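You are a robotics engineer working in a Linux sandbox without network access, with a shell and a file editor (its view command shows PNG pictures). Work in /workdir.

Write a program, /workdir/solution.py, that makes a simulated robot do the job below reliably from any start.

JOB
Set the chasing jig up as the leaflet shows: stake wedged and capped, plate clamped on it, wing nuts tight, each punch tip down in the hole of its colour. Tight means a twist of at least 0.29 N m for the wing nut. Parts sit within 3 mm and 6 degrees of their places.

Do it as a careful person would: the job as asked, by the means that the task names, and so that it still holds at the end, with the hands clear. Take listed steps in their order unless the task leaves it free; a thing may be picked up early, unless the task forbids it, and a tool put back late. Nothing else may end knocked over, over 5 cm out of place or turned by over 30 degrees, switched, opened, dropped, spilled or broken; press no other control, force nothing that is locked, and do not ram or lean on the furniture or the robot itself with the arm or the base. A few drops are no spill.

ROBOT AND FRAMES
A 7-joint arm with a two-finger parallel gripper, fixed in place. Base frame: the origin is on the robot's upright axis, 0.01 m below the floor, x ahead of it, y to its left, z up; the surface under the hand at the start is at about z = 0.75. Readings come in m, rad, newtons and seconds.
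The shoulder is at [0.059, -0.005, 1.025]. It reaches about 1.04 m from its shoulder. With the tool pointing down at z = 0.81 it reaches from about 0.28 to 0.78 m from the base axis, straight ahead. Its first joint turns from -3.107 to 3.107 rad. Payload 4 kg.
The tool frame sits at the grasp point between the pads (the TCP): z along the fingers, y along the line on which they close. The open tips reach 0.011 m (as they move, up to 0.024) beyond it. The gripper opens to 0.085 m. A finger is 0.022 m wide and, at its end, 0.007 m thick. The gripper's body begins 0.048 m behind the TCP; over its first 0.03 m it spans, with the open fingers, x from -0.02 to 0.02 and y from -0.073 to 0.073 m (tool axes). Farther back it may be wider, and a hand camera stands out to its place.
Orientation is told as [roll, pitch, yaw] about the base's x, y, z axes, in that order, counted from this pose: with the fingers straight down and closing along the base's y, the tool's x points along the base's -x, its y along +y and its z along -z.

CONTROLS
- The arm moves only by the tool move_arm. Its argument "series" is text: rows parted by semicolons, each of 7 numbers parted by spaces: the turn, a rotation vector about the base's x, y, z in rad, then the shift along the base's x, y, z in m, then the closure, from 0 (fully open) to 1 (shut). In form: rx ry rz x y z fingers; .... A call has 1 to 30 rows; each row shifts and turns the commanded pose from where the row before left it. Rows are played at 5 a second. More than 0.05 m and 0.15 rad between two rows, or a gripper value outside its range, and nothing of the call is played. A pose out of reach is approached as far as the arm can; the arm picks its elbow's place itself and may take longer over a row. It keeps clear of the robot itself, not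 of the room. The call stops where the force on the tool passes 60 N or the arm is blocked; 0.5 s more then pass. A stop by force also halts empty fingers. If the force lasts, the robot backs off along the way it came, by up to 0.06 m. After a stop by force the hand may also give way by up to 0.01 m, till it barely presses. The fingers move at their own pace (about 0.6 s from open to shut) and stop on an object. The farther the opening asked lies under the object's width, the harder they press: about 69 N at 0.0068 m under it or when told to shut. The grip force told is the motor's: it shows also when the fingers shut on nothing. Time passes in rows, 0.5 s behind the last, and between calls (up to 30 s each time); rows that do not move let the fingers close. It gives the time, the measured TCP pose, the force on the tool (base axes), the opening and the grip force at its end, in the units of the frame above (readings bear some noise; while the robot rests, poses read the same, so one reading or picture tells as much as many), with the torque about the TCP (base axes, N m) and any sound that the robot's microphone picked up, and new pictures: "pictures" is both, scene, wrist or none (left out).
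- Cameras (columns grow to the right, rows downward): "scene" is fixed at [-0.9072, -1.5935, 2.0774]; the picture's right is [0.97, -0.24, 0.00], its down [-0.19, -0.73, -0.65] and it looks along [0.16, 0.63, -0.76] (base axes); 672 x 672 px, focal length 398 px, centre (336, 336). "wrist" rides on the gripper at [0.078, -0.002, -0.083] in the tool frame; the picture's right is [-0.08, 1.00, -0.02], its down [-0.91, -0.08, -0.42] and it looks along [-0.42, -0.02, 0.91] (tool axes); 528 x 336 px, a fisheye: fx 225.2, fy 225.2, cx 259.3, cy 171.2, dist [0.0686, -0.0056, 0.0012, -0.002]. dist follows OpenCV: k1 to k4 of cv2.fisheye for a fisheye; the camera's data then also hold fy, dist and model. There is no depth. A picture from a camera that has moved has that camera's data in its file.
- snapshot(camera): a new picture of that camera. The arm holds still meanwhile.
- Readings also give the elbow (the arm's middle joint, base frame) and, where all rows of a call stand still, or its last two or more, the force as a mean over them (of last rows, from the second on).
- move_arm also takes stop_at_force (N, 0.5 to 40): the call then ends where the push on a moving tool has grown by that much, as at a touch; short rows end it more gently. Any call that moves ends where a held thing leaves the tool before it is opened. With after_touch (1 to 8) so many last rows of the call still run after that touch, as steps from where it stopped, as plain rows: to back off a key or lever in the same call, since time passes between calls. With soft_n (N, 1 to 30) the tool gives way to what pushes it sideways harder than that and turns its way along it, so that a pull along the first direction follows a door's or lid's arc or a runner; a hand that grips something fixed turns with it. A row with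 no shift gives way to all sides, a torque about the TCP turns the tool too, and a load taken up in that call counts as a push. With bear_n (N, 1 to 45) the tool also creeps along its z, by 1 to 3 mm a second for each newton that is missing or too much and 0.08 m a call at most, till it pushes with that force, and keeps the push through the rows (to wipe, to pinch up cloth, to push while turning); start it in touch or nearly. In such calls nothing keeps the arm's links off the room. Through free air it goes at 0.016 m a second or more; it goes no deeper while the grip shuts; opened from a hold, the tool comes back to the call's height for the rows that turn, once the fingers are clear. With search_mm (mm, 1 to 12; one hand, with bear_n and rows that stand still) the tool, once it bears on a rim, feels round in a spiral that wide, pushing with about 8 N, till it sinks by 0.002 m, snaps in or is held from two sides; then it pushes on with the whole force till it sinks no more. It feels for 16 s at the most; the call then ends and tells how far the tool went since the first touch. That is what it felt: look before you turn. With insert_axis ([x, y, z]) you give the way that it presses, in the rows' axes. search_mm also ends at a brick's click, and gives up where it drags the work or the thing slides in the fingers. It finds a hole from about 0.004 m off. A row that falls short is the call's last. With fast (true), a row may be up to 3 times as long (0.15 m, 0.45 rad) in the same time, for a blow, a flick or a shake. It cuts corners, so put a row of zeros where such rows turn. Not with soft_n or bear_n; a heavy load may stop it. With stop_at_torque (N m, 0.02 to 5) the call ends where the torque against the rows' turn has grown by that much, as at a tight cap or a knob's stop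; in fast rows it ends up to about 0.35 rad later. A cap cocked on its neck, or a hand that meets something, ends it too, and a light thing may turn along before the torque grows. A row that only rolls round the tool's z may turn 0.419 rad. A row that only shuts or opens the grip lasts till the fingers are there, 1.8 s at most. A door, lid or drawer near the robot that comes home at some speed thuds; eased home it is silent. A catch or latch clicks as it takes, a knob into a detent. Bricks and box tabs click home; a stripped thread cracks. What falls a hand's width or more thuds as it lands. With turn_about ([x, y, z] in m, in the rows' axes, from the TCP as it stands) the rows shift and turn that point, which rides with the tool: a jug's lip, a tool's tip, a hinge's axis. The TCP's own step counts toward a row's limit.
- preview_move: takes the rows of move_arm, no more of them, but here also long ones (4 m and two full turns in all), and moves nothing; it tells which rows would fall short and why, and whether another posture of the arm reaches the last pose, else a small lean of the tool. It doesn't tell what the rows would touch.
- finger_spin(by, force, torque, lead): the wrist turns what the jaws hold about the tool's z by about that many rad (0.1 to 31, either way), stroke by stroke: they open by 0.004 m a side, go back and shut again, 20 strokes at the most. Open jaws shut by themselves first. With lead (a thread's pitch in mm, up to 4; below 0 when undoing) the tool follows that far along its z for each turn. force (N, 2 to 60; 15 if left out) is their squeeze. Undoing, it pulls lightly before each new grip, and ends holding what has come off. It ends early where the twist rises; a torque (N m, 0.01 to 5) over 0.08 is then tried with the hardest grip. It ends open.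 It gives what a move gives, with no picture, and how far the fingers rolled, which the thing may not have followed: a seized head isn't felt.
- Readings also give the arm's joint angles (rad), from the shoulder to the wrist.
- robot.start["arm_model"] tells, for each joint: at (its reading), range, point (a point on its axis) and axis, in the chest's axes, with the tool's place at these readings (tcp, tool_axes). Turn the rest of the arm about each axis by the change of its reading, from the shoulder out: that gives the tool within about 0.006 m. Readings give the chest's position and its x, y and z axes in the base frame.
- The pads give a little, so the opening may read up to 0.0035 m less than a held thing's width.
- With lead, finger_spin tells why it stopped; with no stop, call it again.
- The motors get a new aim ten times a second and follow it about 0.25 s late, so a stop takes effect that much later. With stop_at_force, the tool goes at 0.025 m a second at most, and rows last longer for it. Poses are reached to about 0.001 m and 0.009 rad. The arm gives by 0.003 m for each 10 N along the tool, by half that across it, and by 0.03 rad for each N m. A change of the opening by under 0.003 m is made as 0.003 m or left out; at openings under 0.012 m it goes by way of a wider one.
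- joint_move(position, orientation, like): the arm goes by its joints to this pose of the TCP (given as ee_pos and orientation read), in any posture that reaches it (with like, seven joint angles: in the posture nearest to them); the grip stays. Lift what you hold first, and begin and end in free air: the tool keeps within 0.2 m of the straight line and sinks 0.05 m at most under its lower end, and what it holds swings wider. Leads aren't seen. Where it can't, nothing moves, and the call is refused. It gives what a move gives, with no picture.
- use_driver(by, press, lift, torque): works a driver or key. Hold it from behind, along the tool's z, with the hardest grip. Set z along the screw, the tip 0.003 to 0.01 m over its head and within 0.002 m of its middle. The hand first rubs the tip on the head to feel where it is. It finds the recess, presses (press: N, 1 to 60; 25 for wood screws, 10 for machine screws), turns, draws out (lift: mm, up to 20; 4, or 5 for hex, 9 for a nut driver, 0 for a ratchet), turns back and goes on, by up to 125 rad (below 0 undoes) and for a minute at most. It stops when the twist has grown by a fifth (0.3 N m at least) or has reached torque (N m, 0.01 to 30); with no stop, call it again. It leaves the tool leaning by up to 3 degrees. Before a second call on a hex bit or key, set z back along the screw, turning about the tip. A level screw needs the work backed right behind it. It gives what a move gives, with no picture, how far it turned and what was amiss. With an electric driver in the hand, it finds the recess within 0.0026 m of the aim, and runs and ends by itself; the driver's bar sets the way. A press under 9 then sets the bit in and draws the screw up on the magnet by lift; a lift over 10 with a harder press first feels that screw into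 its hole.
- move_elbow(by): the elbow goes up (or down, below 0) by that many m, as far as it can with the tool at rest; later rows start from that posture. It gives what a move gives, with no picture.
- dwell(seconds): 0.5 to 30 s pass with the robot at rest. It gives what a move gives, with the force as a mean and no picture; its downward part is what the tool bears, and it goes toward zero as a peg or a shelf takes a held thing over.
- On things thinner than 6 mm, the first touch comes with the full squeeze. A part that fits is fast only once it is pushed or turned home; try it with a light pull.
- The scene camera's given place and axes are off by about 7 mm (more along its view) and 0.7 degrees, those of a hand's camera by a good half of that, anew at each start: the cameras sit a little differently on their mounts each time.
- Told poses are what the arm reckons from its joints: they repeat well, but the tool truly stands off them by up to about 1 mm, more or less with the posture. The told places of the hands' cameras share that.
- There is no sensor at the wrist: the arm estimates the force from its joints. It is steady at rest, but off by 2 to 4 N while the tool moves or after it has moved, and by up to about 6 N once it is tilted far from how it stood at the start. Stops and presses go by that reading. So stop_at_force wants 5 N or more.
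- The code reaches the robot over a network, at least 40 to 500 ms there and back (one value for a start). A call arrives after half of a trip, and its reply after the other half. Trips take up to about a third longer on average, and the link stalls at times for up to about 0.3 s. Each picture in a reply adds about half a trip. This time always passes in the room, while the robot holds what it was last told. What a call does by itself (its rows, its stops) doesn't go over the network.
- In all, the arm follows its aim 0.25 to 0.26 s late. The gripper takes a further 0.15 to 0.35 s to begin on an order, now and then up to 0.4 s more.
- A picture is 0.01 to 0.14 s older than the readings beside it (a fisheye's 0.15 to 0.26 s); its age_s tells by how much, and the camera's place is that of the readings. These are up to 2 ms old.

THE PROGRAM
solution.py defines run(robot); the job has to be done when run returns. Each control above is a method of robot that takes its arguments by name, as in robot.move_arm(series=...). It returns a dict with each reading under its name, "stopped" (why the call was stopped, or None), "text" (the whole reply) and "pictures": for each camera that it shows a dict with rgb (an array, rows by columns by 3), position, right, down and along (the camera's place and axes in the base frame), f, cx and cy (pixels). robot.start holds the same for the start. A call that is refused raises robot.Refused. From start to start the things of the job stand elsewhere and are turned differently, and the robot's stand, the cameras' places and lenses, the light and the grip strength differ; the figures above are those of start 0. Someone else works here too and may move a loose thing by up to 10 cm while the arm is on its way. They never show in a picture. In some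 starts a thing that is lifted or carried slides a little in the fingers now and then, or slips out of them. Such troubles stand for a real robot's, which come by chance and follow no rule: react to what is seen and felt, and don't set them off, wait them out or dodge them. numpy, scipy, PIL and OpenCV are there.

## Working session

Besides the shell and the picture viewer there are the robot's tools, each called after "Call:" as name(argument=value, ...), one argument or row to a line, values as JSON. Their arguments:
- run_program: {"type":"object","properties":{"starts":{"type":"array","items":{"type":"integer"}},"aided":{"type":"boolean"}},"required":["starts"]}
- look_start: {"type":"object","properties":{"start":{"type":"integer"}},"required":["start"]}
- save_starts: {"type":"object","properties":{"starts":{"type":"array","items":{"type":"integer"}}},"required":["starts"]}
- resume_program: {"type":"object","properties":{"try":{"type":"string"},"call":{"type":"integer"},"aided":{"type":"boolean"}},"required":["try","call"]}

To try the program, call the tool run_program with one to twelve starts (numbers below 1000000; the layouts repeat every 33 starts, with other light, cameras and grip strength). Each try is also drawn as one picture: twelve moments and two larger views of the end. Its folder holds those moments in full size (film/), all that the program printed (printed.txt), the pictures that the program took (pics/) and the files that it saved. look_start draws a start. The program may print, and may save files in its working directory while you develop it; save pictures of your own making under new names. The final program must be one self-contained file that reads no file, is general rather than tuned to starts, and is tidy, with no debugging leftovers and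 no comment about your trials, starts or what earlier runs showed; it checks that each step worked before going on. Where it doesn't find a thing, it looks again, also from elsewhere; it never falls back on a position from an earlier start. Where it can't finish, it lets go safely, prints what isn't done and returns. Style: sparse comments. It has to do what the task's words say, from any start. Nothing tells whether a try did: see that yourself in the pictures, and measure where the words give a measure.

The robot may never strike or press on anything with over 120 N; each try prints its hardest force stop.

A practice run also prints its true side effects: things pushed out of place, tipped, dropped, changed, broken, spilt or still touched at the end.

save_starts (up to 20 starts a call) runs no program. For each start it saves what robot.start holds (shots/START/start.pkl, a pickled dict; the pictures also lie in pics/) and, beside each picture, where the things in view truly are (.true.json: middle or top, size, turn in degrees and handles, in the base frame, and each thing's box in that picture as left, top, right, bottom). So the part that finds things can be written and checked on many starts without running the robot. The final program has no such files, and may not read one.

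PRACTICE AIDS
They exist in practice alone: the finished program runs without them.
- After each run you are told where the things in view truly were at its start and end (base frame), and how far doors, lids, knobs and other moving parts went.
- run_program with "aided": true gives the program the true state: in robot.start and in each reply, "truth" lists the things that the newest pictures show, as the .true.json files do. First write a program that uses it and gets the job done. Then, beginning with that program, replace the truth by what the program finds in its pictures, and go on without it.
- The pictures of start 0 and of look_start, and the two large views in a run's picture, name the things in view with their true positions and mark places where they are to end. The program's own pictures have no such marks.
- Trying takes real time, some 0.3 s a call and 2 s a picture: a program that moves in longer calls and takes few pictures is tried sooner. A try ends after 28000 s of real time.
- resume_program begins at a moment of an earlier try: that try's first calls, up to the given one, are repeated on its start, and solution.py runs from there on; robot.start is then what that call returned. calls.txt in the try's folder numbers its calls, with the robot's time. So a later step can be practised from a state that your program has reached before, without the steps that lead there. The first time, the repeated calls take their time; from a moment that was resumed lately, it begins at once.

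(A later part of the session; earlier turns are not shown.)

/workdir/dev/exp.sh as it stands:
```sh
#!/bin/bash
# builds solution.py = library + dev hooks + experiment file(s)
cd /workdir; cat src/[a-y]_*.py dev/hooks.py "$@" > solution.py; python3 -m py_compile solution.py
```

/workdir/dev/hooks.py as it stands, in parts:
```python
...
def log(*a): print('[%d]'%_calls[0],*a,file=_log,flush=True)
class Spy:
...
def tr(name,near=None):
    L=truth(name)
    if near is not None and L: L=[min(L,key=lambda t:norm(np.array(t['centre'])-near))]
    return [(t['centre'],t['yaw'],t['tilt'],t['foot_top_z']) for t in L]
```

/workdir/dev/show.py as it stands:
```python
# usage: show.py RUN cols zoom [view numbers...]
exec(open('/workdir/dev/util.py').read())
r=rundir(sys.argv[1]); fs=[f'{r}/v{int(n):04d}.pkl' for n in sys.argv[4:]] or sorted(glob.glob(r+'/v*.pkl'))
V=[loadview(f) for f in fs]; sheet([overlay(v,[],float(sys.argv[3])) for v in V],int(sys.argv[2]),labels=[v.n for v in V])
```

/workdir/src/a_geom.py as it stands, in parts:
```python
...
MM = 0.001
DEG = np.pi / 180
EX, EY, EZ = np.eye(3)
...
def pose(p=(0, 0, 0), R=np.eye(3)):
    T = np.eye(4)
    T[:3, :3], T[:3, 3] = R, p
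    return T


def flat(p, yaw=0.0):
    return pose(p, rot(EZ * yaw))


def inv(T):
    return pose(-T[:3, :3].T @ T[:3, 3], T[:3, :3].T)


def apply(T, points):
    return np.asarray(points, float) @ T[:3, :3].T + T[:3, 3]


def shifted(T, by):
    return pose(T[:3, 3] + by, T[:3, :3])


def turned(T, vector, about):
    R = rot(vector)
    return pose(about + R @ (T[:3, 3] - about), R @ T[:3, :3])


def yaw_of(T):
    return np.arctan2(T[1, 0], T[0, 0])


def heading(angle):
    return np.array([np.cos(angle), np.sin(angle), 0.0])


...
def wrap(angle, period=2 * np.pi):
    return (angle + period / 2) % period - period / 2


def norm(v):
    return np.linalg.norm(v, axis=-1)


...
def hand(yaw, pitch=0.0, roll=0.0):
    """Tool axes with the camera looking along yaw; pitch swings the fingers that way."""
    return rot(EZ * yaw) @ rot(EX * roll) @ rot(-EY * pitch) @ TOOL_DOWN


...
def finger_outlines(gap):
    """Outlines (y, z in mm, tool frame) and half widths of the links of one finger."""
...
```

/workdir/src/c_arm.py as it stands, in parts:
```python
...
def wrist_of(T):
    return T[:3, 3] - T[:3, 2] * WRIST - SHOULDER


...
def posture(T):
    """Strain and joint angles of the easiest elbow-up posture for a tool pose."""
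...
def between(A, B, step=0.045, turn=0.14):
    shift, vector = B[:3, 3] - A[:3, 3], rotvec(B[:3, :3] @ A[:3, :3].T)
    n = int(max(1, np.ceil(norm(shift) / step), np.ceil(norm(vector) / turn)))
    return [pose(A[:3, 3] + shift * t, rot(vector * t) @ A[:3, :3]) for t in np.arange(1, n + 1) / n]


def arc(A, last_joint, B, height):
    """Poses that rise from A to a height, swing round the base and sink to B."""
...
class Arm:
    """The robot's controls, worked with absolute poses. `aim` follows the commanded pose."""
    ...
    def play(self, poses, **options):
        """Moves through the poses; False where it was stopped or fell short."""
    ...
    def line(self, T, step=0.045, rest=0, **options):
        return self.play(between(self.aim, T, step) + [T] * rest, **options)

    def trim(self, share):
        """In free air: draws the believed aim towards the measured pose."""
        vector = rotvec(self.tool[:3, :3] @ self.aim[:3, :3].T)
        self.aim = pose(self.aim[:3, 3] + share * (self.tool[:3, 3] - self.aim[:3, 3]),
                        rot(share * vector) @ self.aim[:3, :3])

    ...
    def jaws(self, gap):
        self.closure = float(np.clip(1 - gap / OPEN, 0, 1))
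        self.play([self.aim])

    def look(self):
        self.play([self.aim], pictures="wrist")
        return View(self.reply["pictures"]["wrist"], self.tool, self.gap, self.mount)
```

View /workdir/pics/m.png

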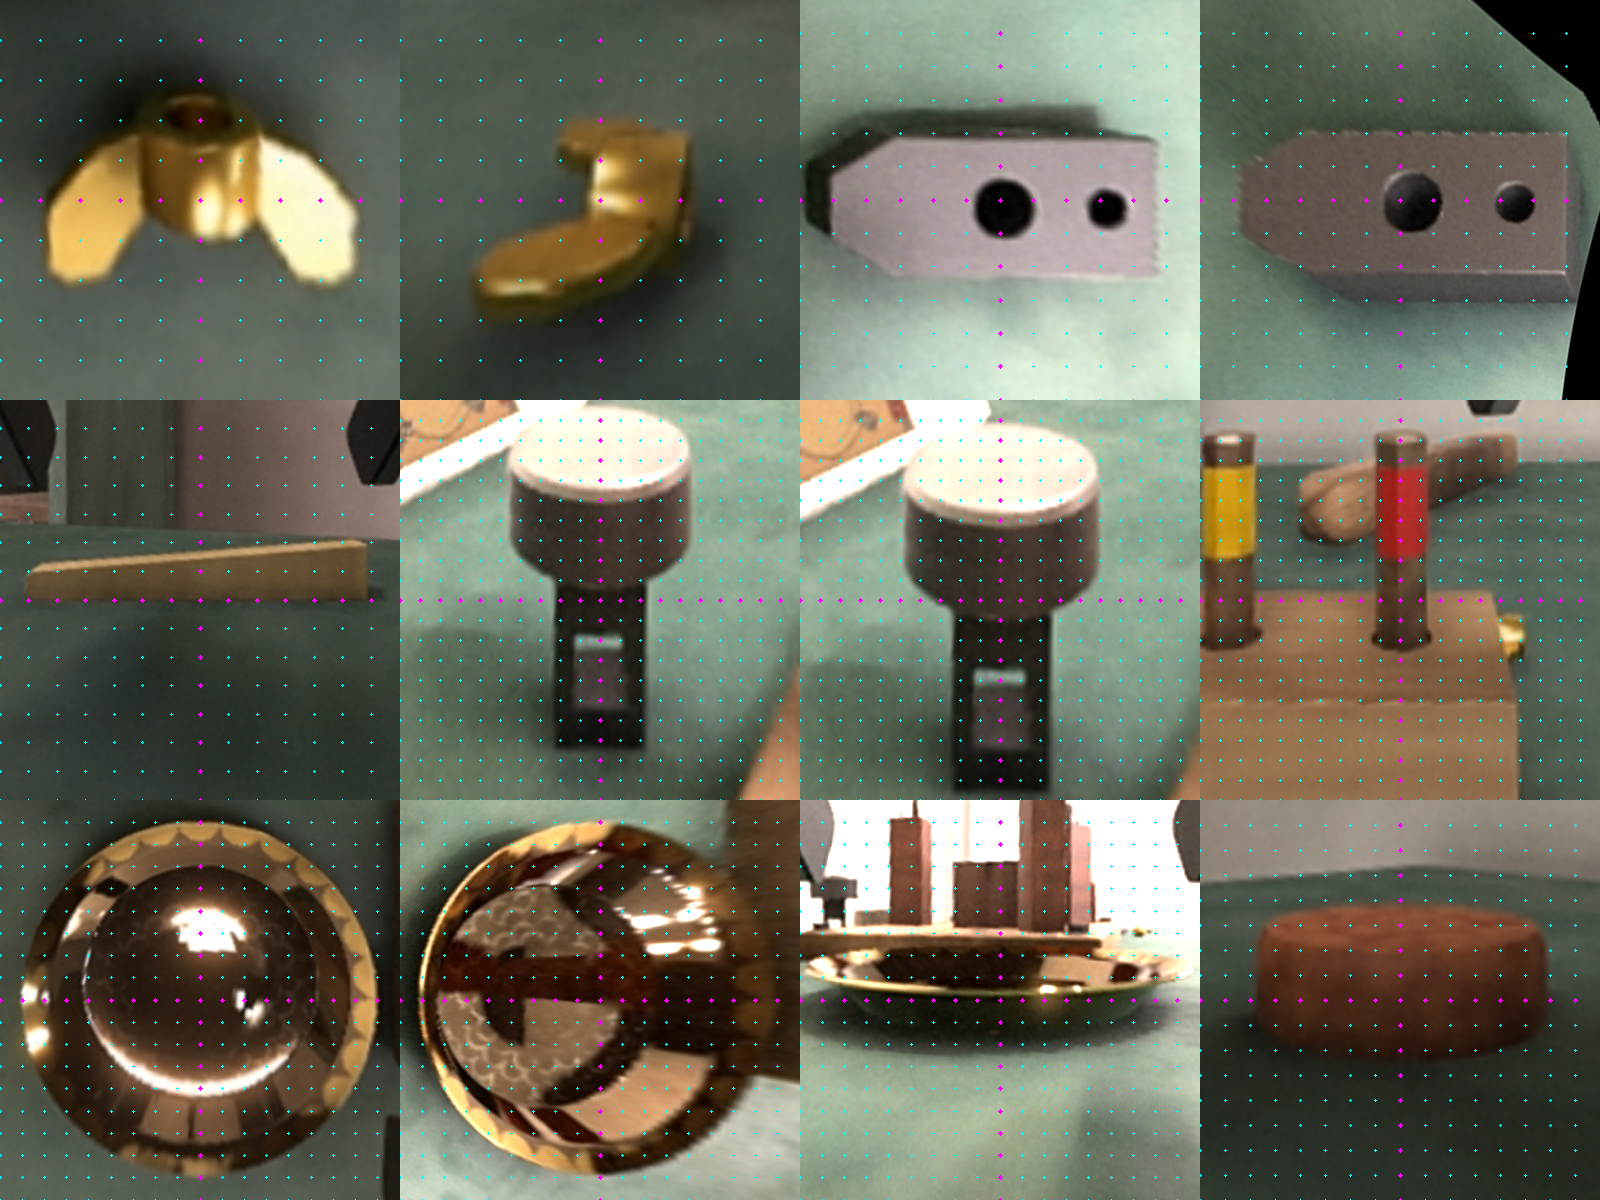

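```bash
cd /workdir; cat > dev/ecommon.py <<'E'
JIG=flat([0.4613,0.1221,0.741],0.0483); Z=0.741
def go(a,T,h=1.0):
    P=arc(a.aim,a.last_joint,T,h); ok=a.play(P); a.trim(.3)
    if not ok: log('GO FAILED',a.reply['text'])
def tipz(g): return finger_outlines(g)[0][0][0][1]*MM
def grasp(point,R,gap,depth): return pose(np.array(point)-R[:,2]*(tipz(gap)-depth),R)
E
cat > dev/e2.py <<'E'
def run(robot):
    a=Arm(Spy(robot))
    n=heading(92*DEG); c=np.array([0.579,-0.271,Z+0.0077])+n*0.006
    G=grasp(c+EZ*0.001,hand(-88*DEG,20*DEG),0.038,0.004)
    a.jaws(0.052); go(a,shifted(G,EZ*0.04)); a.look(); a.line(G,0.01); a.look(); a.jaws(0); log(a.gap)
    a.line(shifted(G,EZ*0.04)); a.look(); log('lifted',tr('nut',c))
    s=np.array([0.60,-0.40,Z+0.016])
    P=grasp(s,hand(-129*DEG,-70*DEG),0.038,0.004); log(posture(P))
    go(a,shifted(P,EZ*0.02),0.88); a.look(); log('turned',tr('nut',s))
    a.line(shifted(P,EZ*0.001),0.005); a.look(); log('down',tr('nut',s),a.force); a.jaws(0.052); a.line(shifted(P,EZ*0.04),0.01); a.look(); log('stood',tr('nut',s))
    c,yaw,_,_=tr('nut',s)[0]; yaw=yaw*DEG+np.pi/2; yaw=-129*DEG+wrap(yaw+129*DEG,np.pi)
    G=grasp([c[0],c[1],Z+0.015],hand(yaw),0.038,0.008)
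    go(a,shifted(G,EZ*0.03),0.85); a.look(); a.line(G,0.01); a.jaws(0); log(a.gap); a.line(shifted(G,EZ*0.04)); a.look(); log('held',tr('nut',s),a.tool[:3,3])
    st=apply(JIG,heading(-120*DEG)*0.0953+EZ*0.1545); log('stud',st)
    P=grasp(st+EZ*0.015,hand(-100*DEG),0.038,0.008)
    go(a,shifted(P,EZ*0.01),1.0); a.look(); log('over',tr('nut',st))
    a.line(shifted(P,-EZ*0.015),0.001,stop_at_force=6); a.look(); log('touch',tr('nut',st),a.tool[:3,3]-P[:3,3],a.force)
    for i in range(6):
        a.play(between(a.aim,turned(a.aim,-EZ*0.52,a.aim[:3,3])),bear_n=5); log('turn',tr('nut',st),a.tool[:3,3]-P[:3,3],a.force,a.reply['torque'],a.reply.get('sound'))
    a.look()
    a.line(shifted(a.aim,EZ*0.006),0.001); log('pull',tr('nut',st),a.tool[:3,3]-P[:3,3],a.force); a.look()
E
dev/exp.sh dev/ecommon.py dev/e2.py
```

```text
(no output)
```

Call:
run_program(
  starts=[4],
  aided=true,
)

```text
start 4: the program crashed; ended at 18 s after 9 calls; force stops 0; side effects: cb nut2 is still touched; picture: runs/008_start4/film.png
truly, at the start (base frame, m): round steel stake middle [0.642, 0.143, 0.778], turned 40.0 degrees; pale wedge middle [0.564, 0.533, 0.751], turned 111.0 degrees; leather cap middle [0.713, 0.476, 0.75], turned 64.0 degrees; fish scale plate middle [0.392, 0.344, 0.75], turned -87.0 degrees; clamp dog middle [0.391, -0.248, 0.746], turned -92.0 degrees; clamp dog middle [0.444, -0.419, 0.746], turned 107.0 degrees; clamp dog middle [0.429, -0.324, 0.746], turned -168.0 degrees; red banded punch middle [0.486, -0.24, 0.794], turned 153.0 degrees; yellow banded punch middle [0.485, -0.197, 0.794], turned -121.0 degrees; green banded punch middle [0.484, -0.111, 0.794], turned -101.0 degrees; blue banded punch middle [0.485, -0.154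, 0.794], turned -74.0 degrees; wing nut middle [0.351, -0.173, 0.749], turned -106.0 degrees; wing nut middle [0.579, -0.089, 0.749], turned 122.0 degrees; wing nut middle [0.579, -0.271, 0.749], turned -178.0 degrees; punch stand middle [0.485, -0.175, 0.766], turned -89.0 degrees
truly, at the end (base frame, m): round steel stake middle [0.642, 0.143, 0.778], turned 40.0 degrees; pale wedge middle [0.564, 0.533, 0.751], turned 111.0 degrees; leather cap middle [0.713, 0.476, 0.75], turned 64.0 degrees; fish scale plate middle [0.392, 0.344, 0.75], turned -87.0 degrees; clamp dog middle [0.391, -0.248, 0.746], turned -92.0 degrees; clamp dog middle [0.444, -0.419, 0.746], turned 107.0 degrees; clamp dog middle [0.429, -0.324, 0.746], turned -168.0 degrees; red banded punch middle [0.486, -0.24, 0.794], turned 153.0 degrees; yellow banded punch middle [0.485, -0.197, 0.794], turned -121.0 degrees; wing nut middle [0.579, -0.271, 0.788], turned -178.0 degrees; punch stand middle [0.485, -0.175, 0.766], turned -89.0 degrees; chasing beater middle [0.823, -0.241, 0.762], turned -31.0 degrees
Traceback (most recent call last):
  File "solution.py", line 514, in run
    go(a,shifted(P,EZ*0.02),0.88); a.look(); log('turned',tr('nut',s))
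    ~~^^^^^^^^^^^^^^^^^^^^^^^^^^^
  File "solution.py", line 502, in go
    P=arc(a.aim,a.last_joint,T,h); ok=a.play(P); a.trim(.3)
  File "solution.py", line 399, in arc
    a, b = split_pose(A, last_joint), split_pose(B, posture(B)[1][6])
                                                    ~~~~~~~~~~~~~^^^
TypeError: 'NoneType' object is not subscriptable
```

```bash
cd /workdir; cat $(ls -d runs/* | tail -1)/log.txt; python3 dev/show.py 8 4 0.8
```

```text
[7] 0.0387
[9] lifted [([0.579, -0.271, 0.788], -178.0, 90, [0.78, 0.796])]
[9] (inf, None)
```

View /workdir/pics/m.png

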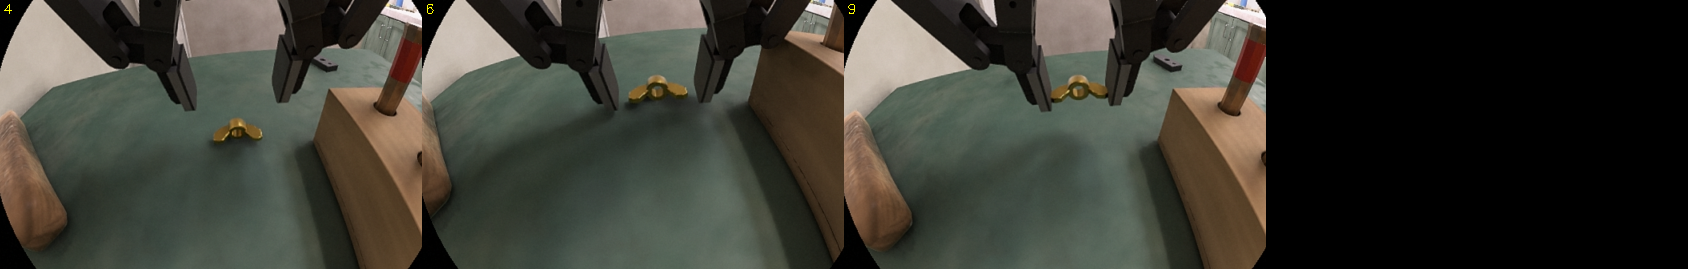

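```bash
cd /workdir; cat > dev/o.py <<'E'
exec(open('/workdir/dev/util.py').read())
for name,f in [('pitch-70',lambda y:hand(y+np.pi,-70*DEG)),('roll+48',lambda y:hand(y-np.pi/2,0,48*DEG)),('pitch+25',lambda y:hand(y,25*DEG))]:
  print(name,'cols: finger azimuth', list(range(-180,180,20)))
  for r in (.3,.4,.5,.6,.7,.8,.9):
    print(r,' '.join('%4.1f'%posture(pose([r,0,0.77],f(y*DEG)))[0] for y in range(-180,180,20)))
E
python3 dev/o.py
```

```text
pitch-70 cols: finger azimuth [-180, -160, -140, -120, -100, -80, -60, -40, -20, 0, 20, 40, 60, 80, 100, 120, 140, 160]
0.3  0.8  0.6  0.5  0.5  0.6  0.7  0.1  inf  inf  inf  inf  inf  0.1  0.7  0.6  0.5  0.5  0.6
0.4  inf  1.3  0.4  0.3  0.4  0.7  0.6  0.1  inf  inf  inf  0.1  0.6  0.7  0.4  0.3  0.4  1.3
0.5  inf  inf  inf  0.3  0.1  0.4  1.4  0.5  inf  inf  inf  0.5  1.4  0.4  0.1  0.3  inf  inf
0.6  inf  inf  inf  inf  0.0  0.0  0.6  1.6  inf  inf  inf  1.6  0.6  0.0  0.0  inf  inf  inf
0.7  inf  inf  inf  inf  inf  0.0  0.0  1.2  inf  inf  inf  1.2  0.0  0.0  inf  inf  inf  inf
0.8  inf  inf  inf  inf  inf  inf  0.0  0.3  inf  inf  inf  0.3  0.0  inf  inf  inf  inf  inf
0.9  inf  inf  inf  inf  inf  inf  inf  0.0  inf  inf  inf  0.0  inf  inf  inf  inf  inf  inf
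roll+48 cols: finger azimuth [-180, -160, -140, -120, -100, -80, -60, -40, -20, 0, 20, 40, 60, 80, 100, 120, 140, 160]
0.3  0.0  0.0  0.0  0.0  0.0  0.0  inf  inf  inf  inf  inf  inf  inf  0.0  0.0  0.0  0.0  0.0
0.4  0.0  0.0  0.0  0.0  0.0  0.0  0.0  inf  inf  inf  inf  inf  0.0  0.0  0.0  0.0  0.0  0.0
0.5  0.3  0.1  0.0  0.0  0.0  0.0  0.0  0.5  inf  inf  inf  0.5  0.0  0.0  0.0  0.0  0.0  0.1
0.6  inf  inf  inf  0.0  0.0  0.0  0.0  0.3  inf  inf  inf  0.3  0.0  0.0  0.0  0.0  inf  inf
0.7  inf  inf  inf  inf  0.6  0.0  0.0  0.1  inf  inf  inf  0.1  0.0  0.0  0.6  inf  inf  inf
0.8  inf  inf  inf  inf  inf  inf  0.0  0.0  0.7  inf  0.7  0.0  0.2  inf  inf  inf  inf  inf
0.9  inf  inf  inf  inf  inf  inf  inf  0.0  0.3  1.6  inf  1.2  inf  inf  inf  inf  inf  inf
pitch+25 cols: finger azimuth [-180, -160, -140, -120, -100, -80, -60, -40, -20, 0, 20, 40, 60, 80, 100, 120, 140, 160]
0.3  0.0  0.0  0.0  0.0  0.0  inf  inf  inf  inf  inf  inf  inf  inf  inf  0.0  0.0  0.0  0.0
0.4  0.0  0.0  0.0  0.0  0.0  0.0  0.1  inf  inf  inf  inf  inf  0.1  0.0  0.0  0.0  0.0  0.0
0.5  0.0  0.0  0.0  0.0  0.0  0.0  0.0  0.1  0.7  1.3  0.7  0.1  0.0  0.0  0.0  0.0  0.0  0.0
0.6  0.0  0.0  0.0  0.0  0.0  0.0  0.0  0.1  0.4  0.8  0.4  0.1  0.0  0.0  0.0  0.0  0.0  0.0
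0.7  inf  inf  inf  0.5  0.0  0.0  0.0  0.0  0.3  0.6  0.3  0.0  0.0  0.0  0.0  0.5  inf  inf
0.8  inf  inf  inf  inf  inf  inf  0.0  0.0  0.0  0.4  0.0  0.0  0.0  inf  inf  inf  inf  inf
0.9  inf  inf  inf  inf  inf  inf  inf  inf  0.7  1.9  0.7  inf  inf  inf  inf  inf  inf  inf
```

```bash
cd /workdir; sed -i 's/-129\*DEG/-147*DEG/g; s/+129\*DEG/+147*DEG/' dev/e2.py; dev/exp.sh dev/ecommon.py dev/e2.py
```

```text
(no output)
```

Call:
run_program(
  starts=[4],
  aided=true,
)

```text
start 4: the program ran to its end; ended at 62 s after 35 calls; force stops 0; side effects: cb nut2 is still touched; picture: runs/009_start4/film.png
truly, at the start (base frame, m): round steel stake middle [0.642, 0.143, 0.778], turned 40.0 degrees; pale wedge middle [0.564, 0.533, 0.751], turned 111.0 degrees; leather cap middle [0.713, 0.476, 0.75], turned 64.0 degrees; fish scale plate middle [0.392, 0.344, 0.75], turned -87.0 degrees; clamp dog middle [0.391, -0.248, 0.746], turned -92.0 degrees; clamp dog middle [0.444, -0.419, 0.746], turned 107.0 degrees; clamp dog middle [0.429, -0.324, 0.746], turned -168.0 degrees; red banded punch middle [0.486, -0.24, 0.794], turned 153.0 degrees; yellow banded punch middle [0.485, -0.197, 0.794], turned -121.0 degrees; green banded punch middle [0.484, -0.111, 0.794], turned -101.0 degrees; blue banded punch middle [0.485, -0.154, 0.794], turned -74.0 degrees; wing nut middle [0.351, -0.173, 0.749], turned -106.0 degrees; wing nut middle [0.579, -0.089, 0.749], turned 122.0 degrees; wing nut middle [0.579, -0.271, 0.749], turned -178.0 degrees; punch stand middle [0.485, -0.175, 0.766], turned -89.0 degrees
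truly, at the end (base frame, m): round steel stake middle [0.642, 0.143, 0.778], turned 40.0 degrees; pale wedge middle [0.564, 0.533, 0.751], turned 111.0 degrees; leather cap middle [0.713, 0.476, 0.75], turned 64.0 degrees; fish scale plate middle [0.392, 0.344, 0.75], turned -87.0 degrees; clamp dog middle [0.391, -0.248, 0.746], turned -92.0 degrees; clamp dog middle [0.429, -0.324, 0.746], turned -168.0 degrees; yellow banded punch middle [0.485, -0.197, 0.794], turned -121.0 degrees; green banded punch middle [0.484, -0.111, 0.794], turned -101.0 degrees; blue banded punch middle [0.485, -0.154, 0.794], turned -74.0 degrees; wing nut middle [0.351, -0.173, 0.749], turned -106.0 degrees; wing nut middle [0.579, -0.089, 0.749], turned 122.0 degrees; wing nut middle [0.418, 0.037, 0.899], turned -9.0 degrees; punch stand middle [0.485, -0.175, 0.766], turned -89.0 degrees; stake keeper middle [0.596, 0.322, 0.76], turned -123.0 degrees
```

```bash
cd /workdir; cat $(ls -d runs/* | tail -1)/log.txt; python3 dev/show.py 9 4 0.8
```

```text
[7] 0.0387
[9] lifted [([0.579, -0.271, 0.789], -178.0, 90, [0.781, 0.797])]
[9] (np.float64(0.0), array([-1.1112,  1.404 ,  0.    ,  0.9671, -1.2439,  1.4005,  2.3635]))
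[11] turned [([0.601, -0.399, 0.77], 123.0, 0, [0.76, 0.78])]
[13] down [([0.601, -0.399, 0.751], 123.0, 0, [0.741, 0.761])] [-5.2 -0.8  6.7]
[16] stood [([0.6, -0.399, 0.751], 123.0, 0, [0.741, 0.761])]
[20] 0.0387
[22] held [([0.601, -0.398, 0.79], 123.0, 0, [0.78, 0.801])] [ 0.6    -0.3984  0.8104]
[22] stud [0.4177 0.0374 0.8955]
[24] over [([0.418, 0.038, 0.915], 170.0, 0, [0.905, 0.926])]
[26] touch [([0.419, 0.039, 0.906], 170.0, 0, [0.895, 0.916])] [ 0.0005  0.0003 -0.0002] [1.3 0.4 1.3]
[27] turn [([0.418, 0.038, 0.902], 140.0, 0, [0.892, 0.912])] [-0.0007 -0.0003 -0.0038] [ 0.5 -1.5  0. ] [-0.12, 0.08, 0.19] None
[28] turn [([0.418, 0.037, 0.9], 110.0, 0, [0.89, 0.91])] [-0.0011 -0.0003 -0.006 ] [-3.  -1.6  4.4] [0.03, -0.04, 0.13] None
[29] turn [([0.418, 0.037, 0.9], 80.0, 0, [0.889, 0.91])] [-0.0011  0.0002 -0.0061] [-2.  -0.8  4.2] [0.11, 0.27, 0.25] None
[30] turn [([0.418, 0.037, 0.9], 50.0, 0, [0.889, 0.91])] [-0.0009  0.0005 -0.0063] [-3.3  0.3  3.8] [0.07, 0.06, 0.21] None
[31] turn [([0.418, 0.037, 0.899], 20.0, 0, [0.889, 0.91])] [-0.0005  0.0008 -0.0064] [-4.6  1.3  6.7] [-0.05, -0.01, 0.15] None
[32] turn [([0.418, 0.037, 0.899], -9.0, 0, [0.889, 0.91])] [-0.0001  0.001  -0.0065] [-2.8  0.5  5.7] [0.07, -0.07, 0.17] None
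[34] pull [([0.418, 0.037, 0.899], -9.0, 0, [0.889, 0.91])] [-0.0001  0.001  -0.0065] [  1.7   2.4 -10.6]
```

View /workdir/pics/m.png

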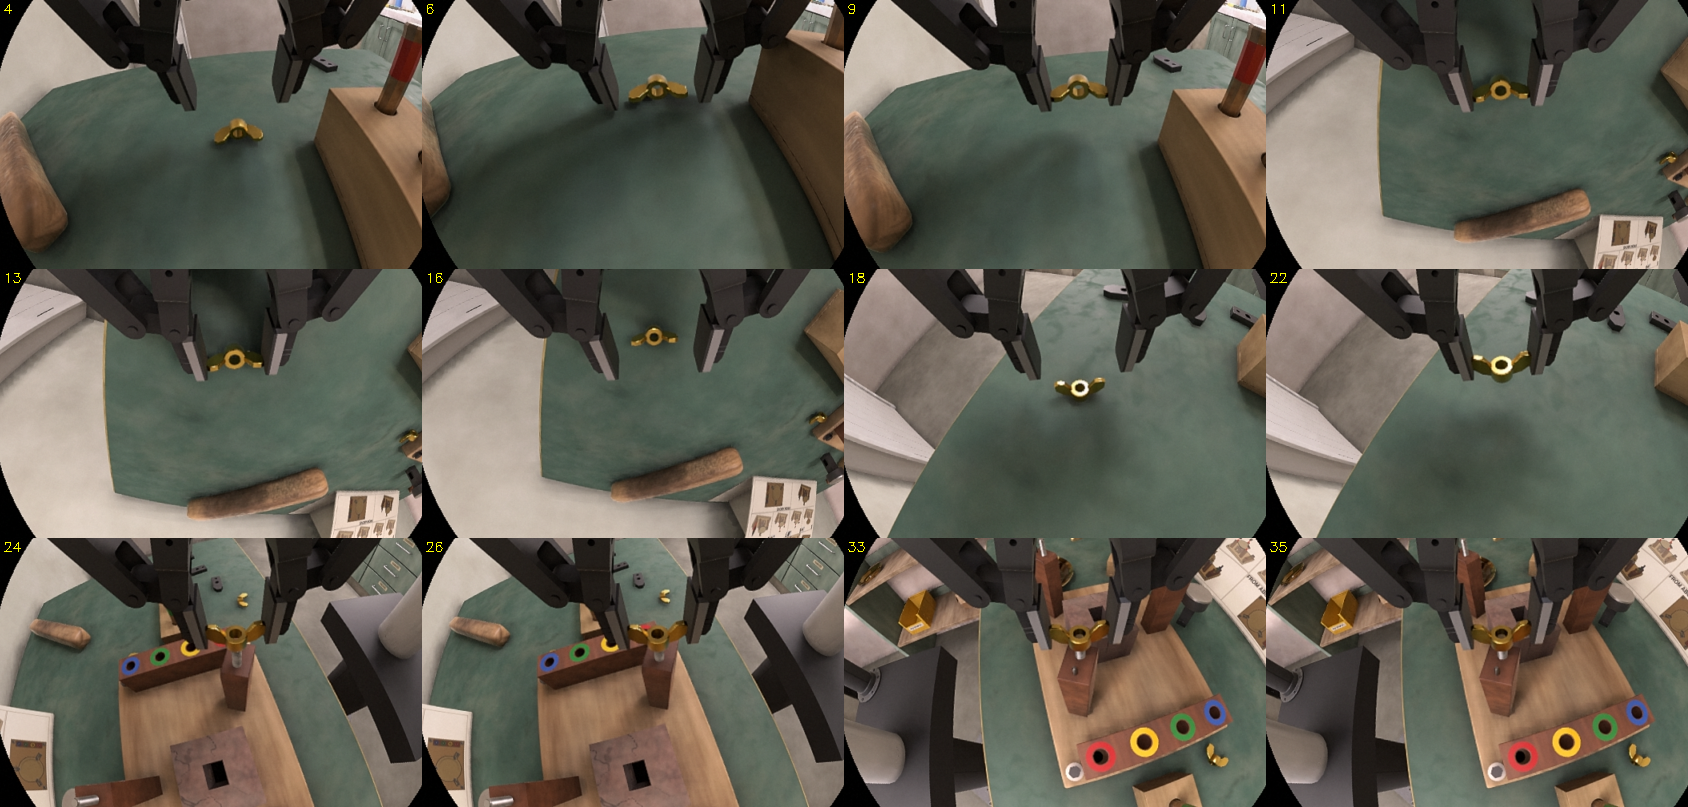

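```bash
cd /workdir; cat > dev/e3.py <<'E'
def run(robot):
    a=Arm(Spy(robot)); jy=yaw_of(JIG)
    for p in ([0.785,0.28,0.865],[0.80,0.08,0.865],[0.83,0.33,0.95]):
        go(a,pose(p,hand(5*DEG,12*DEG)),1.02); a.look()
    G=grasp([0.642,0.143,Z+0.064],hand(190*DEG),0.048,0.008)
    a.jaws(0.066); go(a,shifted(G,EZ*0.04)); a.line(G,0.01); a.jaws(0); log(a.gap)
    P=grasp(apply(JIG,[0,0,0.082+0.064]),hand(190*DEG+50*DEG+jy),0.048,0.008)
    go(a,shifted(P,EZ*0.006),1.02); a.look(); log(tr('steel'))
    a.line(shifted(P,-EZ*0.06),0.003,stop_at_force=8); a.look(); log('in',tr('steel'),a.tool[:3,3]-P[:3,3],a.force)
    a.jaws(0.066); a.line(shifted(a.aim,EZ*0.04)); a.look(); log(tr('steel')); zs=tr('steel')[0][3][0]
    d=heading(201*DEG); c=np.array([0.564,0.533,Z])
    G=grasp(c-d*0.053+EZ*0.012,hand(21*DEG,-0*DEG),0.012,0.008); log(posture(G))
    W=flat(c,201*DEG); H=inv(G)@W
    a.jaws(0.03); go(a,shifted(G,EZ*0.04)); a.look(); a.line(G,0.01); a.jaws(0); log(a.gap)
    P=JIG@pose([-0.039-0.0605,0,0.0465])@inv(H)
    go(a,shifted(P,-JIG[:3,0]*0.006)); a.look(); log(tr('wedge'))
    a.line(shifted(P,JIG[:3,0]*0.085),0.003,stop_at_force=8); a.look(); log('in',tr('wedge'),a.tool[:3,3]-P[:3,3],a.force)
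    for i in range(6):
        a.line(shifted(a.aim,JIG[:3,0]*0.003),0.003); log('in',tr('wedge'),tr('steel'),a.tool[:3,3]-P[:3,3],a.force)
        if norm(a.force)>15: break
    a.jaws(0.03); a.line(shifted(a.aim,-JIG[:3,0]*0.03)); a.look(); log(tr('wedge'),tr('steel'))
    G=grasp([0.713,0.476,Z+0.012],hand(36*DEG+np.pi,-22*DEG),0.056,0.005); H=inv(G)@flat([0.713,0.476,Z],36*DEG)
    go(a,shifted(G,EZ*0.04)); a.jaws(0.075); a.line(G,0.01); a.jaws(0.053); log(a.gap,a.reply['grip_force'])
    P=flat([*JIG[:2,3],zs+0.075],-70*DEG)@inv(H)
    go(a,shifted(P,EZ*0.006)); a.look(); log(tr('cap'))
    a.line(shifted(P,-EZ*0.025),0.002,stop_at_force=8); a.look(); log('in',tr('cap'),a.tool[:3,3]-P[:3,3],a.force)
    for i in range(3):
        a.line(shifted(a.aim,-EZ*0.003),0.003); log('in',tr('cap'),a.tool[:3,3]-P[:3,3],a.force)
    a.line(a.tool); a.jaws(0.075); a.line(shifted(a.aim,EZ*0.05)); a.look(); log(tr('cap'))
    c=np.array([0.392,0.344,Z]); az=-30*DEG
    G=grasp(c-heading(az)*0.069+EZ*0.0135,hand(az-np.pi/2,0,48*DEG),0.0,0.008)
    a.jaws(0.022); go(a,shifted(G,-G[:3,2]*0.03)); a.look(); a.line(G,0.003,stop_at_force=8); a.look(); log(tr('plate'),a.tool[:3,3]-G[:3,3],a.force)
    a.jaws(0); a.look(); log(a.gap,tr('plate'),a.force); a.line(shifted(a.aim,EZ*0.04),0.005); a.look(); log(a.gap,tr('plate'),a.force)
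E
dev/exp.sh dev/ecommon.py dev/e3.py
```

```text
(no output)
```

Call:
run_program(
  starts=[4],
  aided=true,
)

```text
start 4: the program crashed; ended at 0 s after 0 calls; force stops 0; side effects: none; picture: runs/010_start4/film.png
truly, at the start (base frame, m): round steel stake middle [0.642, 0.143, 0.778], turned 40.0 degrees; pale wedge middle [0.564, 0.533, 0.751], turned 111.0 degrees; leather cap middle [0.713, 0.476, 0.75], turned 64.0 degrees; fish scale plate middle [0.392, 0.344, 0.75], turned -87.0 degrees; clamp dog middle [0.391, -0.248, 0.746], turned -92.0 degrees; clamp dog middle [0.444, -0.419, 0.746], turned 107.0 degrees; clamp dog middle [0.429, -0.324, 0.746], turned -168.0 degrees; red banded punch middle [0.486, -0.24, 0.794], turned 153.0 degrees; yellow banded punch middle [0.485, -0.197, 0.794], turned -121.0 degrees; green banded punch middle [0.484, -0.111, 0.794], turned -101.0 degrees; blue banded punch middle [0.485, -0.154, 0.794], turned -74.0 degrees; wing nut middle [0.351, -0.173, 0.749], turned -106.0 degrees; wing nut middle [0.579, -0.089, 0.749], turned 122.0 degrees; wing nut middle [0.579, -0.271, 0.749], turned -178.0 degrees; punch stand middle [0.485, -0.175, 0.766], turned -89.0 degrees
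truly, at the end (base frame, m): round steel stake middle [0.642, 0.143, 0.778], turned 40.0 degrees; pale wedge middle [0.564, 0.533, 0.751], turned 111.0 degrees; leather cap middle [0.713, 0.476, 0.75], turned 64.0 degrees; fish scale plate middle [0.392, 0.344, 0.75], turned -87.0 degrees; clamp dog middle [0.391, -0.248, 0.746], turned -92.0 degrees; clamp dog middle [0.444, -0.419, 0.746], turned 107.0 degrees; clamp dog middle [0.429, -0.324, 0.746], turned -168.0 degrees; red banded punch middle [0.486, -0.24, 0.794], turned 153.0 degrees; yellow banded punch middle [0.485, -0.197, 0.794], turned -121.0 degrees; green banded punch middle [0.484, -0.111, 0.794], turned -101.0 degrees; blue banded punch middle [0.485, -0.154, 0.794], turned -74.0 degrees; wing nut middle [0.351, -0.173, 0.749], turned -106.0 degrees; wing nut middle [0.579, -0.089, 0.749], turned 122.0 degrees; wing nut middle [0.579, -0.271, 0.749], turned -178.0 degrees; punch stand middle [0.485, -0.175, 0.766], turned -89.0 degrees
Traceback (most recent call last):
  File "solution.py", line 509, in run
    go(a,pose(p,hand(5*DEG,12*DEG)),1.02); a.look()
    ~~^^^^^^^^^^^^^^^^^^^^^^^^^^^^^^^^^^^
  File "solution.py", line 502, in go
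    P=arc(a.aim,a.last_joint,T,h); ok=a.play(P); a.trim(.3)
  File "solution.py", line 399, in arc
    a, b = split_pose(A, last_joint), split_pose(B, posture(B)[1][6])
                                                    ~~~~~~~~~~~~~^^^
TypeError: 'NoneType' object is not subscriptable
```

```bash
cd /workdir; cat $(ls -d runs/* | tail -1)/log.txt; python3 dev/show.py 10 4 0.9
```

```text
Traceback (most recent call last):
  File "/workdir/dev/show.py", line 4, in <module>
    V=[loadview(f) for f in fs]; sheet([overlay(v,[],float(sys.argv[3])) for v in V],int(sys.argv[2]),labels=[v.n for v in V])
                                 ~~~~~^^^^^^^^^^^^^^^^^^^^^^^^^^^^^^^^^^^^^^^^^^^^^^^^^^^^^^^^^^^^^^^^^^^^^^^^^^^^^^^^^^^^^^^^
  File "<string>", line 31, in sheet
ValueError: need at least one array to concatenate
```

View /workdir/pics/m.png

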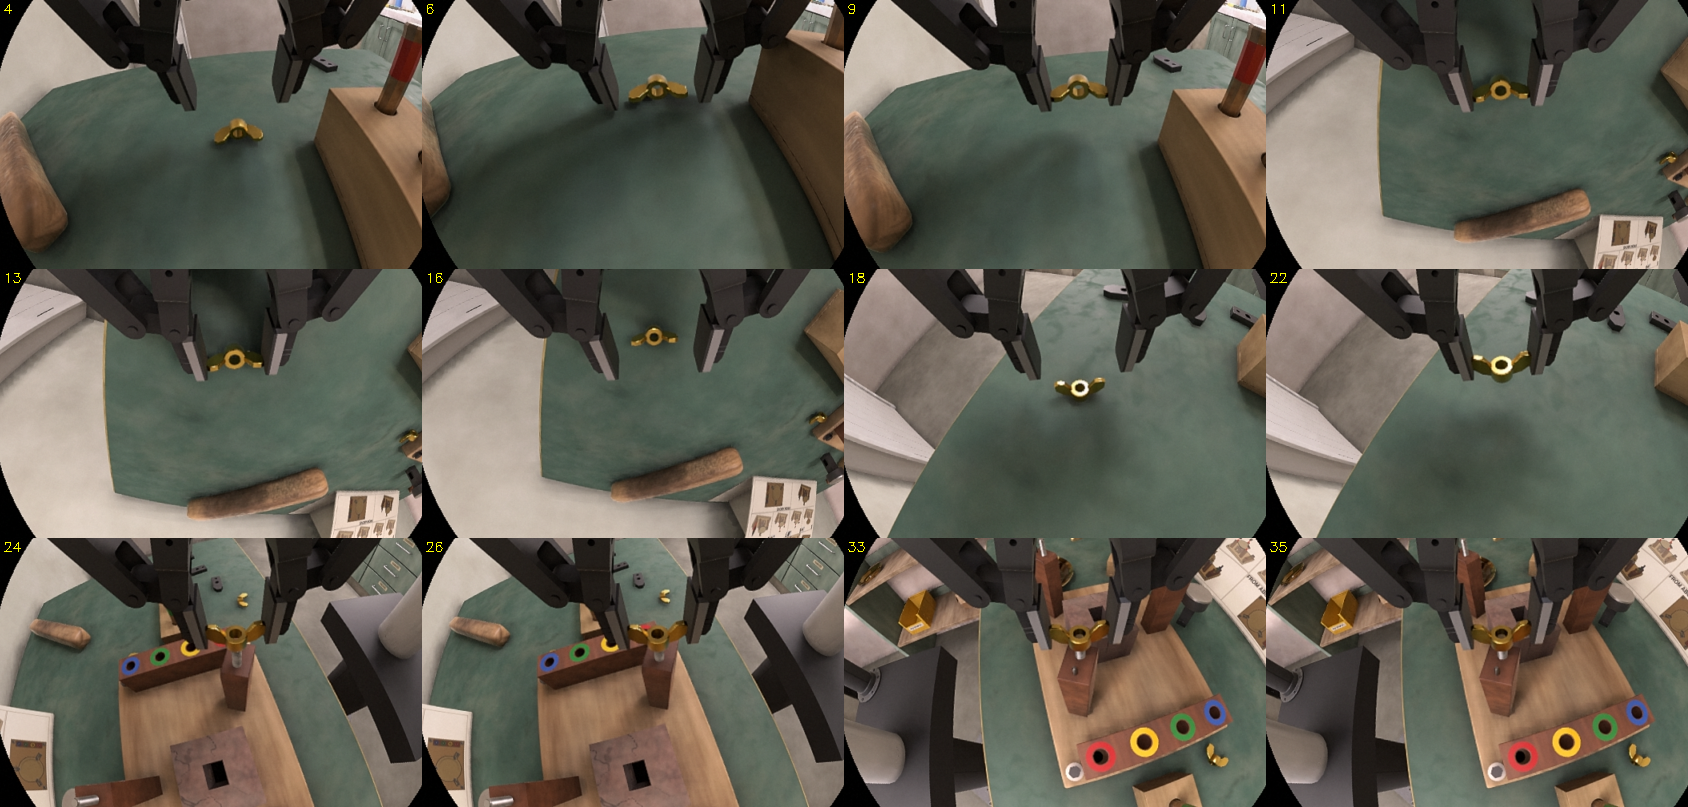

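```bash
cd /workdir; sed -i 's/(\[0.785,0.28,0.865\],\[0.80,0.08,0.865\],\[0.83,0.33,0.95\])/([0.77,0.275,0.845],[0.785,0.08,0.845],[0.82,0.33,0.92])/; s/hand(5\*DEG,12\*DEG)/hand(5*DEG,24*DEG)/; s/hand(21\*DEG,-0\*DEG)/hand(21*DEG,12*DEG)/' dev/e3.py; cat > dev/o.py <<'E'
exec(open('/workdir/dev/util.py').read()); exec(open('dev/ecommon.py').read())
for p in ([0.77,0.275,0.845],[0.785,0.08,0.845],[0.82,0.33,0.92]): print(posture(pose(p,hand(5*DEG,24*DEG))))
d=heading(201*DEG); c=np.array([0.564,0.533,Z])
for R in (hand(21*DEG,12*DEG),hand(201*DEG,-12*DEG),hand(21*DEG,0),hand(201*DEG,0),hand(201*DEG,-20*DEG)):
    G=grasp(c-d*0.053+EZ*0.012,R,0.012,0.008); H=inv(G)@flat(c,201*DEG)
    print(posture(G)[0],posture(JIG@pose([-0.039-0.0665,0,0.0465])@inv(H)),wrist_of(JIG@pose([-0.039-0.0665,0,0.0465])@inv(H)))
G=grasp([0.713,0.476,Z+0.012],hand(36*DEG+np.pi,-22*DEG),0.056,0.005); H=inv(G)@flat([0.713,0.476,Z],36*DEG)
print(posture(G)[0],posture(flat([*JIG[:2,3],0.85],-70*DEG)@inv(H))[0])
c=np.array([0.392,0.344,Z]); az=-30*DEG
print(posture(grasp(c-heading(az)*0.069+EZ*0.0135,hand(az-np.pi/2,0,48*DEG),0.0,0.008)))
E
python3 dev/o.py
```

```text
(np.float64(0.04758594215060713), array([ 0.3741,  0.9995, -0.123 ,  0.9854,  0.3377,  0.7859,  2.6141]))
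(np.float64(0.48882615685518915), array([-0.1246,  0.9566, -0.5128,  1.1873,  0.6601,  0.7198,  2.6985]))
(inf, None)
0.7682575451004824 (np.float64(0.0), array([ 0.3622,  0.4733, -0.    ,  2.2051, -0.1042,  0.6653, -0.2254])) [0.3107 0.1177 0.0934]
0.6982869096520704 (np.float64(0.09514419682298758), array([ 0.0421,  0.5061, -0.4256,  2.2051,  0.1963,  0.6749,  2.5844])) [0.3107 0.1177 0.0934]
inf (np.float64(0.33461075629788384), array([-0.1125,  0.4551, -0.7188,  2.392 ,  0.664 ,  0.4889, -1.1098])) [0.243  0.1144 0.1005]
inf (np.float64(0.3346107562978859), array([-0.1125,  0.4551, -0.7188,  2.392 ,  0.664 ,  0.4889,  2.0318])) [0.243  0.1144 0.1005]
0.0018289814933382055 (np.float64(0.19832813784158188), array([-0.0641,  0.6211, -0.5457,  2.082 ,  0.2312,  0.8568,  2.5622])) [0.3543 0.1198 0.0808]
0.020309163030080905 0.0
(np.float64(0.0), array([ 1.4461,  1.0071,  0.    ,  1.6451,  0.8772,  1.0985, -1.0628]))
```

```bash
cd /workdir; sed -i 's/\[0.82,0.33,0.92\]/[0.80,0.31,0.90]/' dev/e3.py; dev/exp.sh dev/ecommon.py dev/e3.py
```

```text
(no output)
```

Call:
run_program(
  starts=[4],
  aided=true,
)

```text
start 4: the program ran to its end; ended at 130 s after 62 calls; force stops 0; side effects: cb plate is still touched; picture: runs/011_start4/film.png
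truly, at the start (base frame, m): round steel stake middle [0.642, 0.143, 0.778], turned 40.0 degrees; pale wedge middle [0.564, 0.533, 0.751], turned 111.0 degrees; leather cap middle [0.713, 0.476, 0.75], turned 64.0 degrees; fish scale plate middle [0.392, 0.344, 0.75], turned -87.0 degrees; clamp dog middle [0.391, -0.248, 0.746], turned -92.0 degrees; clamp dog middle [0.444, -0.419, 0.746], turned 107.0 degrees; clamp dog middle [0.429, -0.324, 0.746], turned -168.0 degrees; red banded punch middle [0.486, -0.24, 0.794], turned 153.0 degrees; yellow banded punch middle [0.485, -0.197, 0.794], turned -121.0 degrees; green banded punch middle [0.484, -0.111, 0.794], turned -101.0 degrees; blue banded punch middle [0.485, -0.154, 0.794], turned -74.0 degrees; wing nut middle [0.351, -0.173, 0.749], turned -106.0 degrees; wing nut middle [0.579, -0.089, 0.749], turned 122.0 degrees; wing nut middle [0.579, -0.271, 0.749], turned -178.0 degrees; punch stand middle [0.485, -0.175, 0.766], turned -89.0 degrees
truly, at the end (base frame, m): round steel stake middle [0.462, 0.122, 0.81], turned 92.0 degrees; pale wedge middle [0.443, 0.121, 0.795], turned -87.0 degrees; leather cap middle [0.462, 0.121, 0.845], turned -42.0 degrees; fish scale plate middle [0.388, 0.345, 0.767], turned -90.0 degrees; clamp dog middle [0.391, -0.248, 0.746], turned -92.0 degrees; clamp dog middle [0.429, -0.324, 0.746], turned -168.0 degrees; stake keeper middle [0.596, 0.322, 0.76], turned -123.0 degrees
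```

```bash
cd /workdir; cat $(ls -d runs/* | tail -1)/log.txt; python3 dev/show.py 11 4 0.9
```

```text
[12] 0.0483
[14] [([0.461, 0.122, 0.867], 92.0, 0, [0.829, 0.904])]
[16] in [([0.462, 0.122, 0.81], 92.0, 0, [0.773, 0.848])] [-0.0003 -0.0008 -0.0499] [ 0.1  0.1 -1.1]
[19] [([0.462, 0.122, 0.81], 92.0, 0, [0.773, 0.848])]
[19] (np.float64(0.7682575451004824), array([ 0.8047,  1.3423, -0.1073,  0.3854,  0.2076,  1.2312,  2.6377]))
[24] 0.0115
[27] [([0.357, 0.117, 0.798], -87.0, 0, [0.788, 0.808])]
[29] in [([0.432, 0.12, 0.795], -87.0, 1, [0.785, 0.806])] [ 0.0695  0.0027 -0.0021] [ 0.1  0.5 -5.3]
[30] in [([0.432, 0.12, 0.795], -87.0, 1, [0.785, 0.806])] [([0.462, 0.122, 0.81], 92.0, 0, [0.773, 0.848])] [ 0.07    0.0027 -0.0021] [-4.9 -0.1 -2.8]
[31] in [([0.436, 0.12, 0.795], -87.0, 0, [0.785, 0.806])] [([0.462, 0.122, 0.81], 92.0, 0, [0.773, 0.848])] [ 0.0732  0.003  -0.0027] [-2.7  0.8 -7.5]
[32] in [([0.439, 0.12, 0.795], -87.0, 0, [0.785, 0.805])] [([0.462, 0.122, 0.81], 92.0, 0, [0.773, 0.848])] [ 0.0765  0.003  -0.0031] [-2.9  0.6 -5. ]
[33] in [([0.441, 0.121, 0.795], -87.0, 0, [0.785, 0.805])] [([0.462, 0.122, 0.81], 92.0, 0, [0.773, 0.848])] [ 0.0791  0.0031 -0.0035] [-2.   1.2 -7.2]
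[34] in [([0.443, 0.121, 0.795], -87.0, 0, [0.785, 0.805])] [([0.462, 0.122, 0.81], 92.0, 0, [0.773, 0.848])] [ 0.081   0.0035 -0.0036] [-3.9  0.8 -8.8]
[35] in [([0.443, 0.121, 0.795], -87.0, 0, [0.785, 0.805])] [([0.462, 0.122, 0.81], 92.0, 0, [0.773, 0.848])] [ 0.0812  0.0035 -0.0036] [-9.5  0.2 -7.1]
[38] [([0.443, 0.121, 0.795], -87.0, 0, [0.784, 0.805])] [([0.462, 0.122, 0.81], 92.0, 0, [0.773, 0.848])]
[42] 0.0563 17.3
[44] [([0.462, 0.121, 0.864], -42.0, 0, [0.855, 0.873])]
[46] in [([0.462, 0.121, 0.845], -42.0, 0, [0.836, 0.854])] [ 0.0001 -0.0004 -0.0115] [ 0.  -0.1  2.8]
[47] in [([0.462, 0.121, 0.845], -42.0, 0, [0.836, 0.854])] [ 0.0001 -0.0003 -0.0116] [-1.3 -0.7  9.7]
[48] in [([0.462, 0.121, 0.845], -42.0, 0, [0.836, 0.854])] [ 0.0002 -0.0003 -0.0116] [-2.3 -1.2 15.5]
[49] in [([0.462, 0.121, 0.845], -42.0, 0, [0.836, 0.854])] [ 0.0003 -0.0001 -0.0136] [-2.5 -1.7 18.9]
[53] [([0.462, 0.121, 0.845], -42.0, 0, [0.836, 0.854])]
[58] [([0.392, 0.344, 0.75], -87.0, 0, [0.741, 0.759])] [-0.0042  0.0027  0.0045] [-3.4  0.1  2.5]
[60] 0.0056 [([0.393, 0.343, 0.751], -87.0, 1, [0.74, 0.761])] [-2.7  0.8  4.6]
[62] 0.0029 [([0.388, 0.345, 0.767], -90.0, 18, [0.725, 0.81])] [-2.1 -0.7  2.4]
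```

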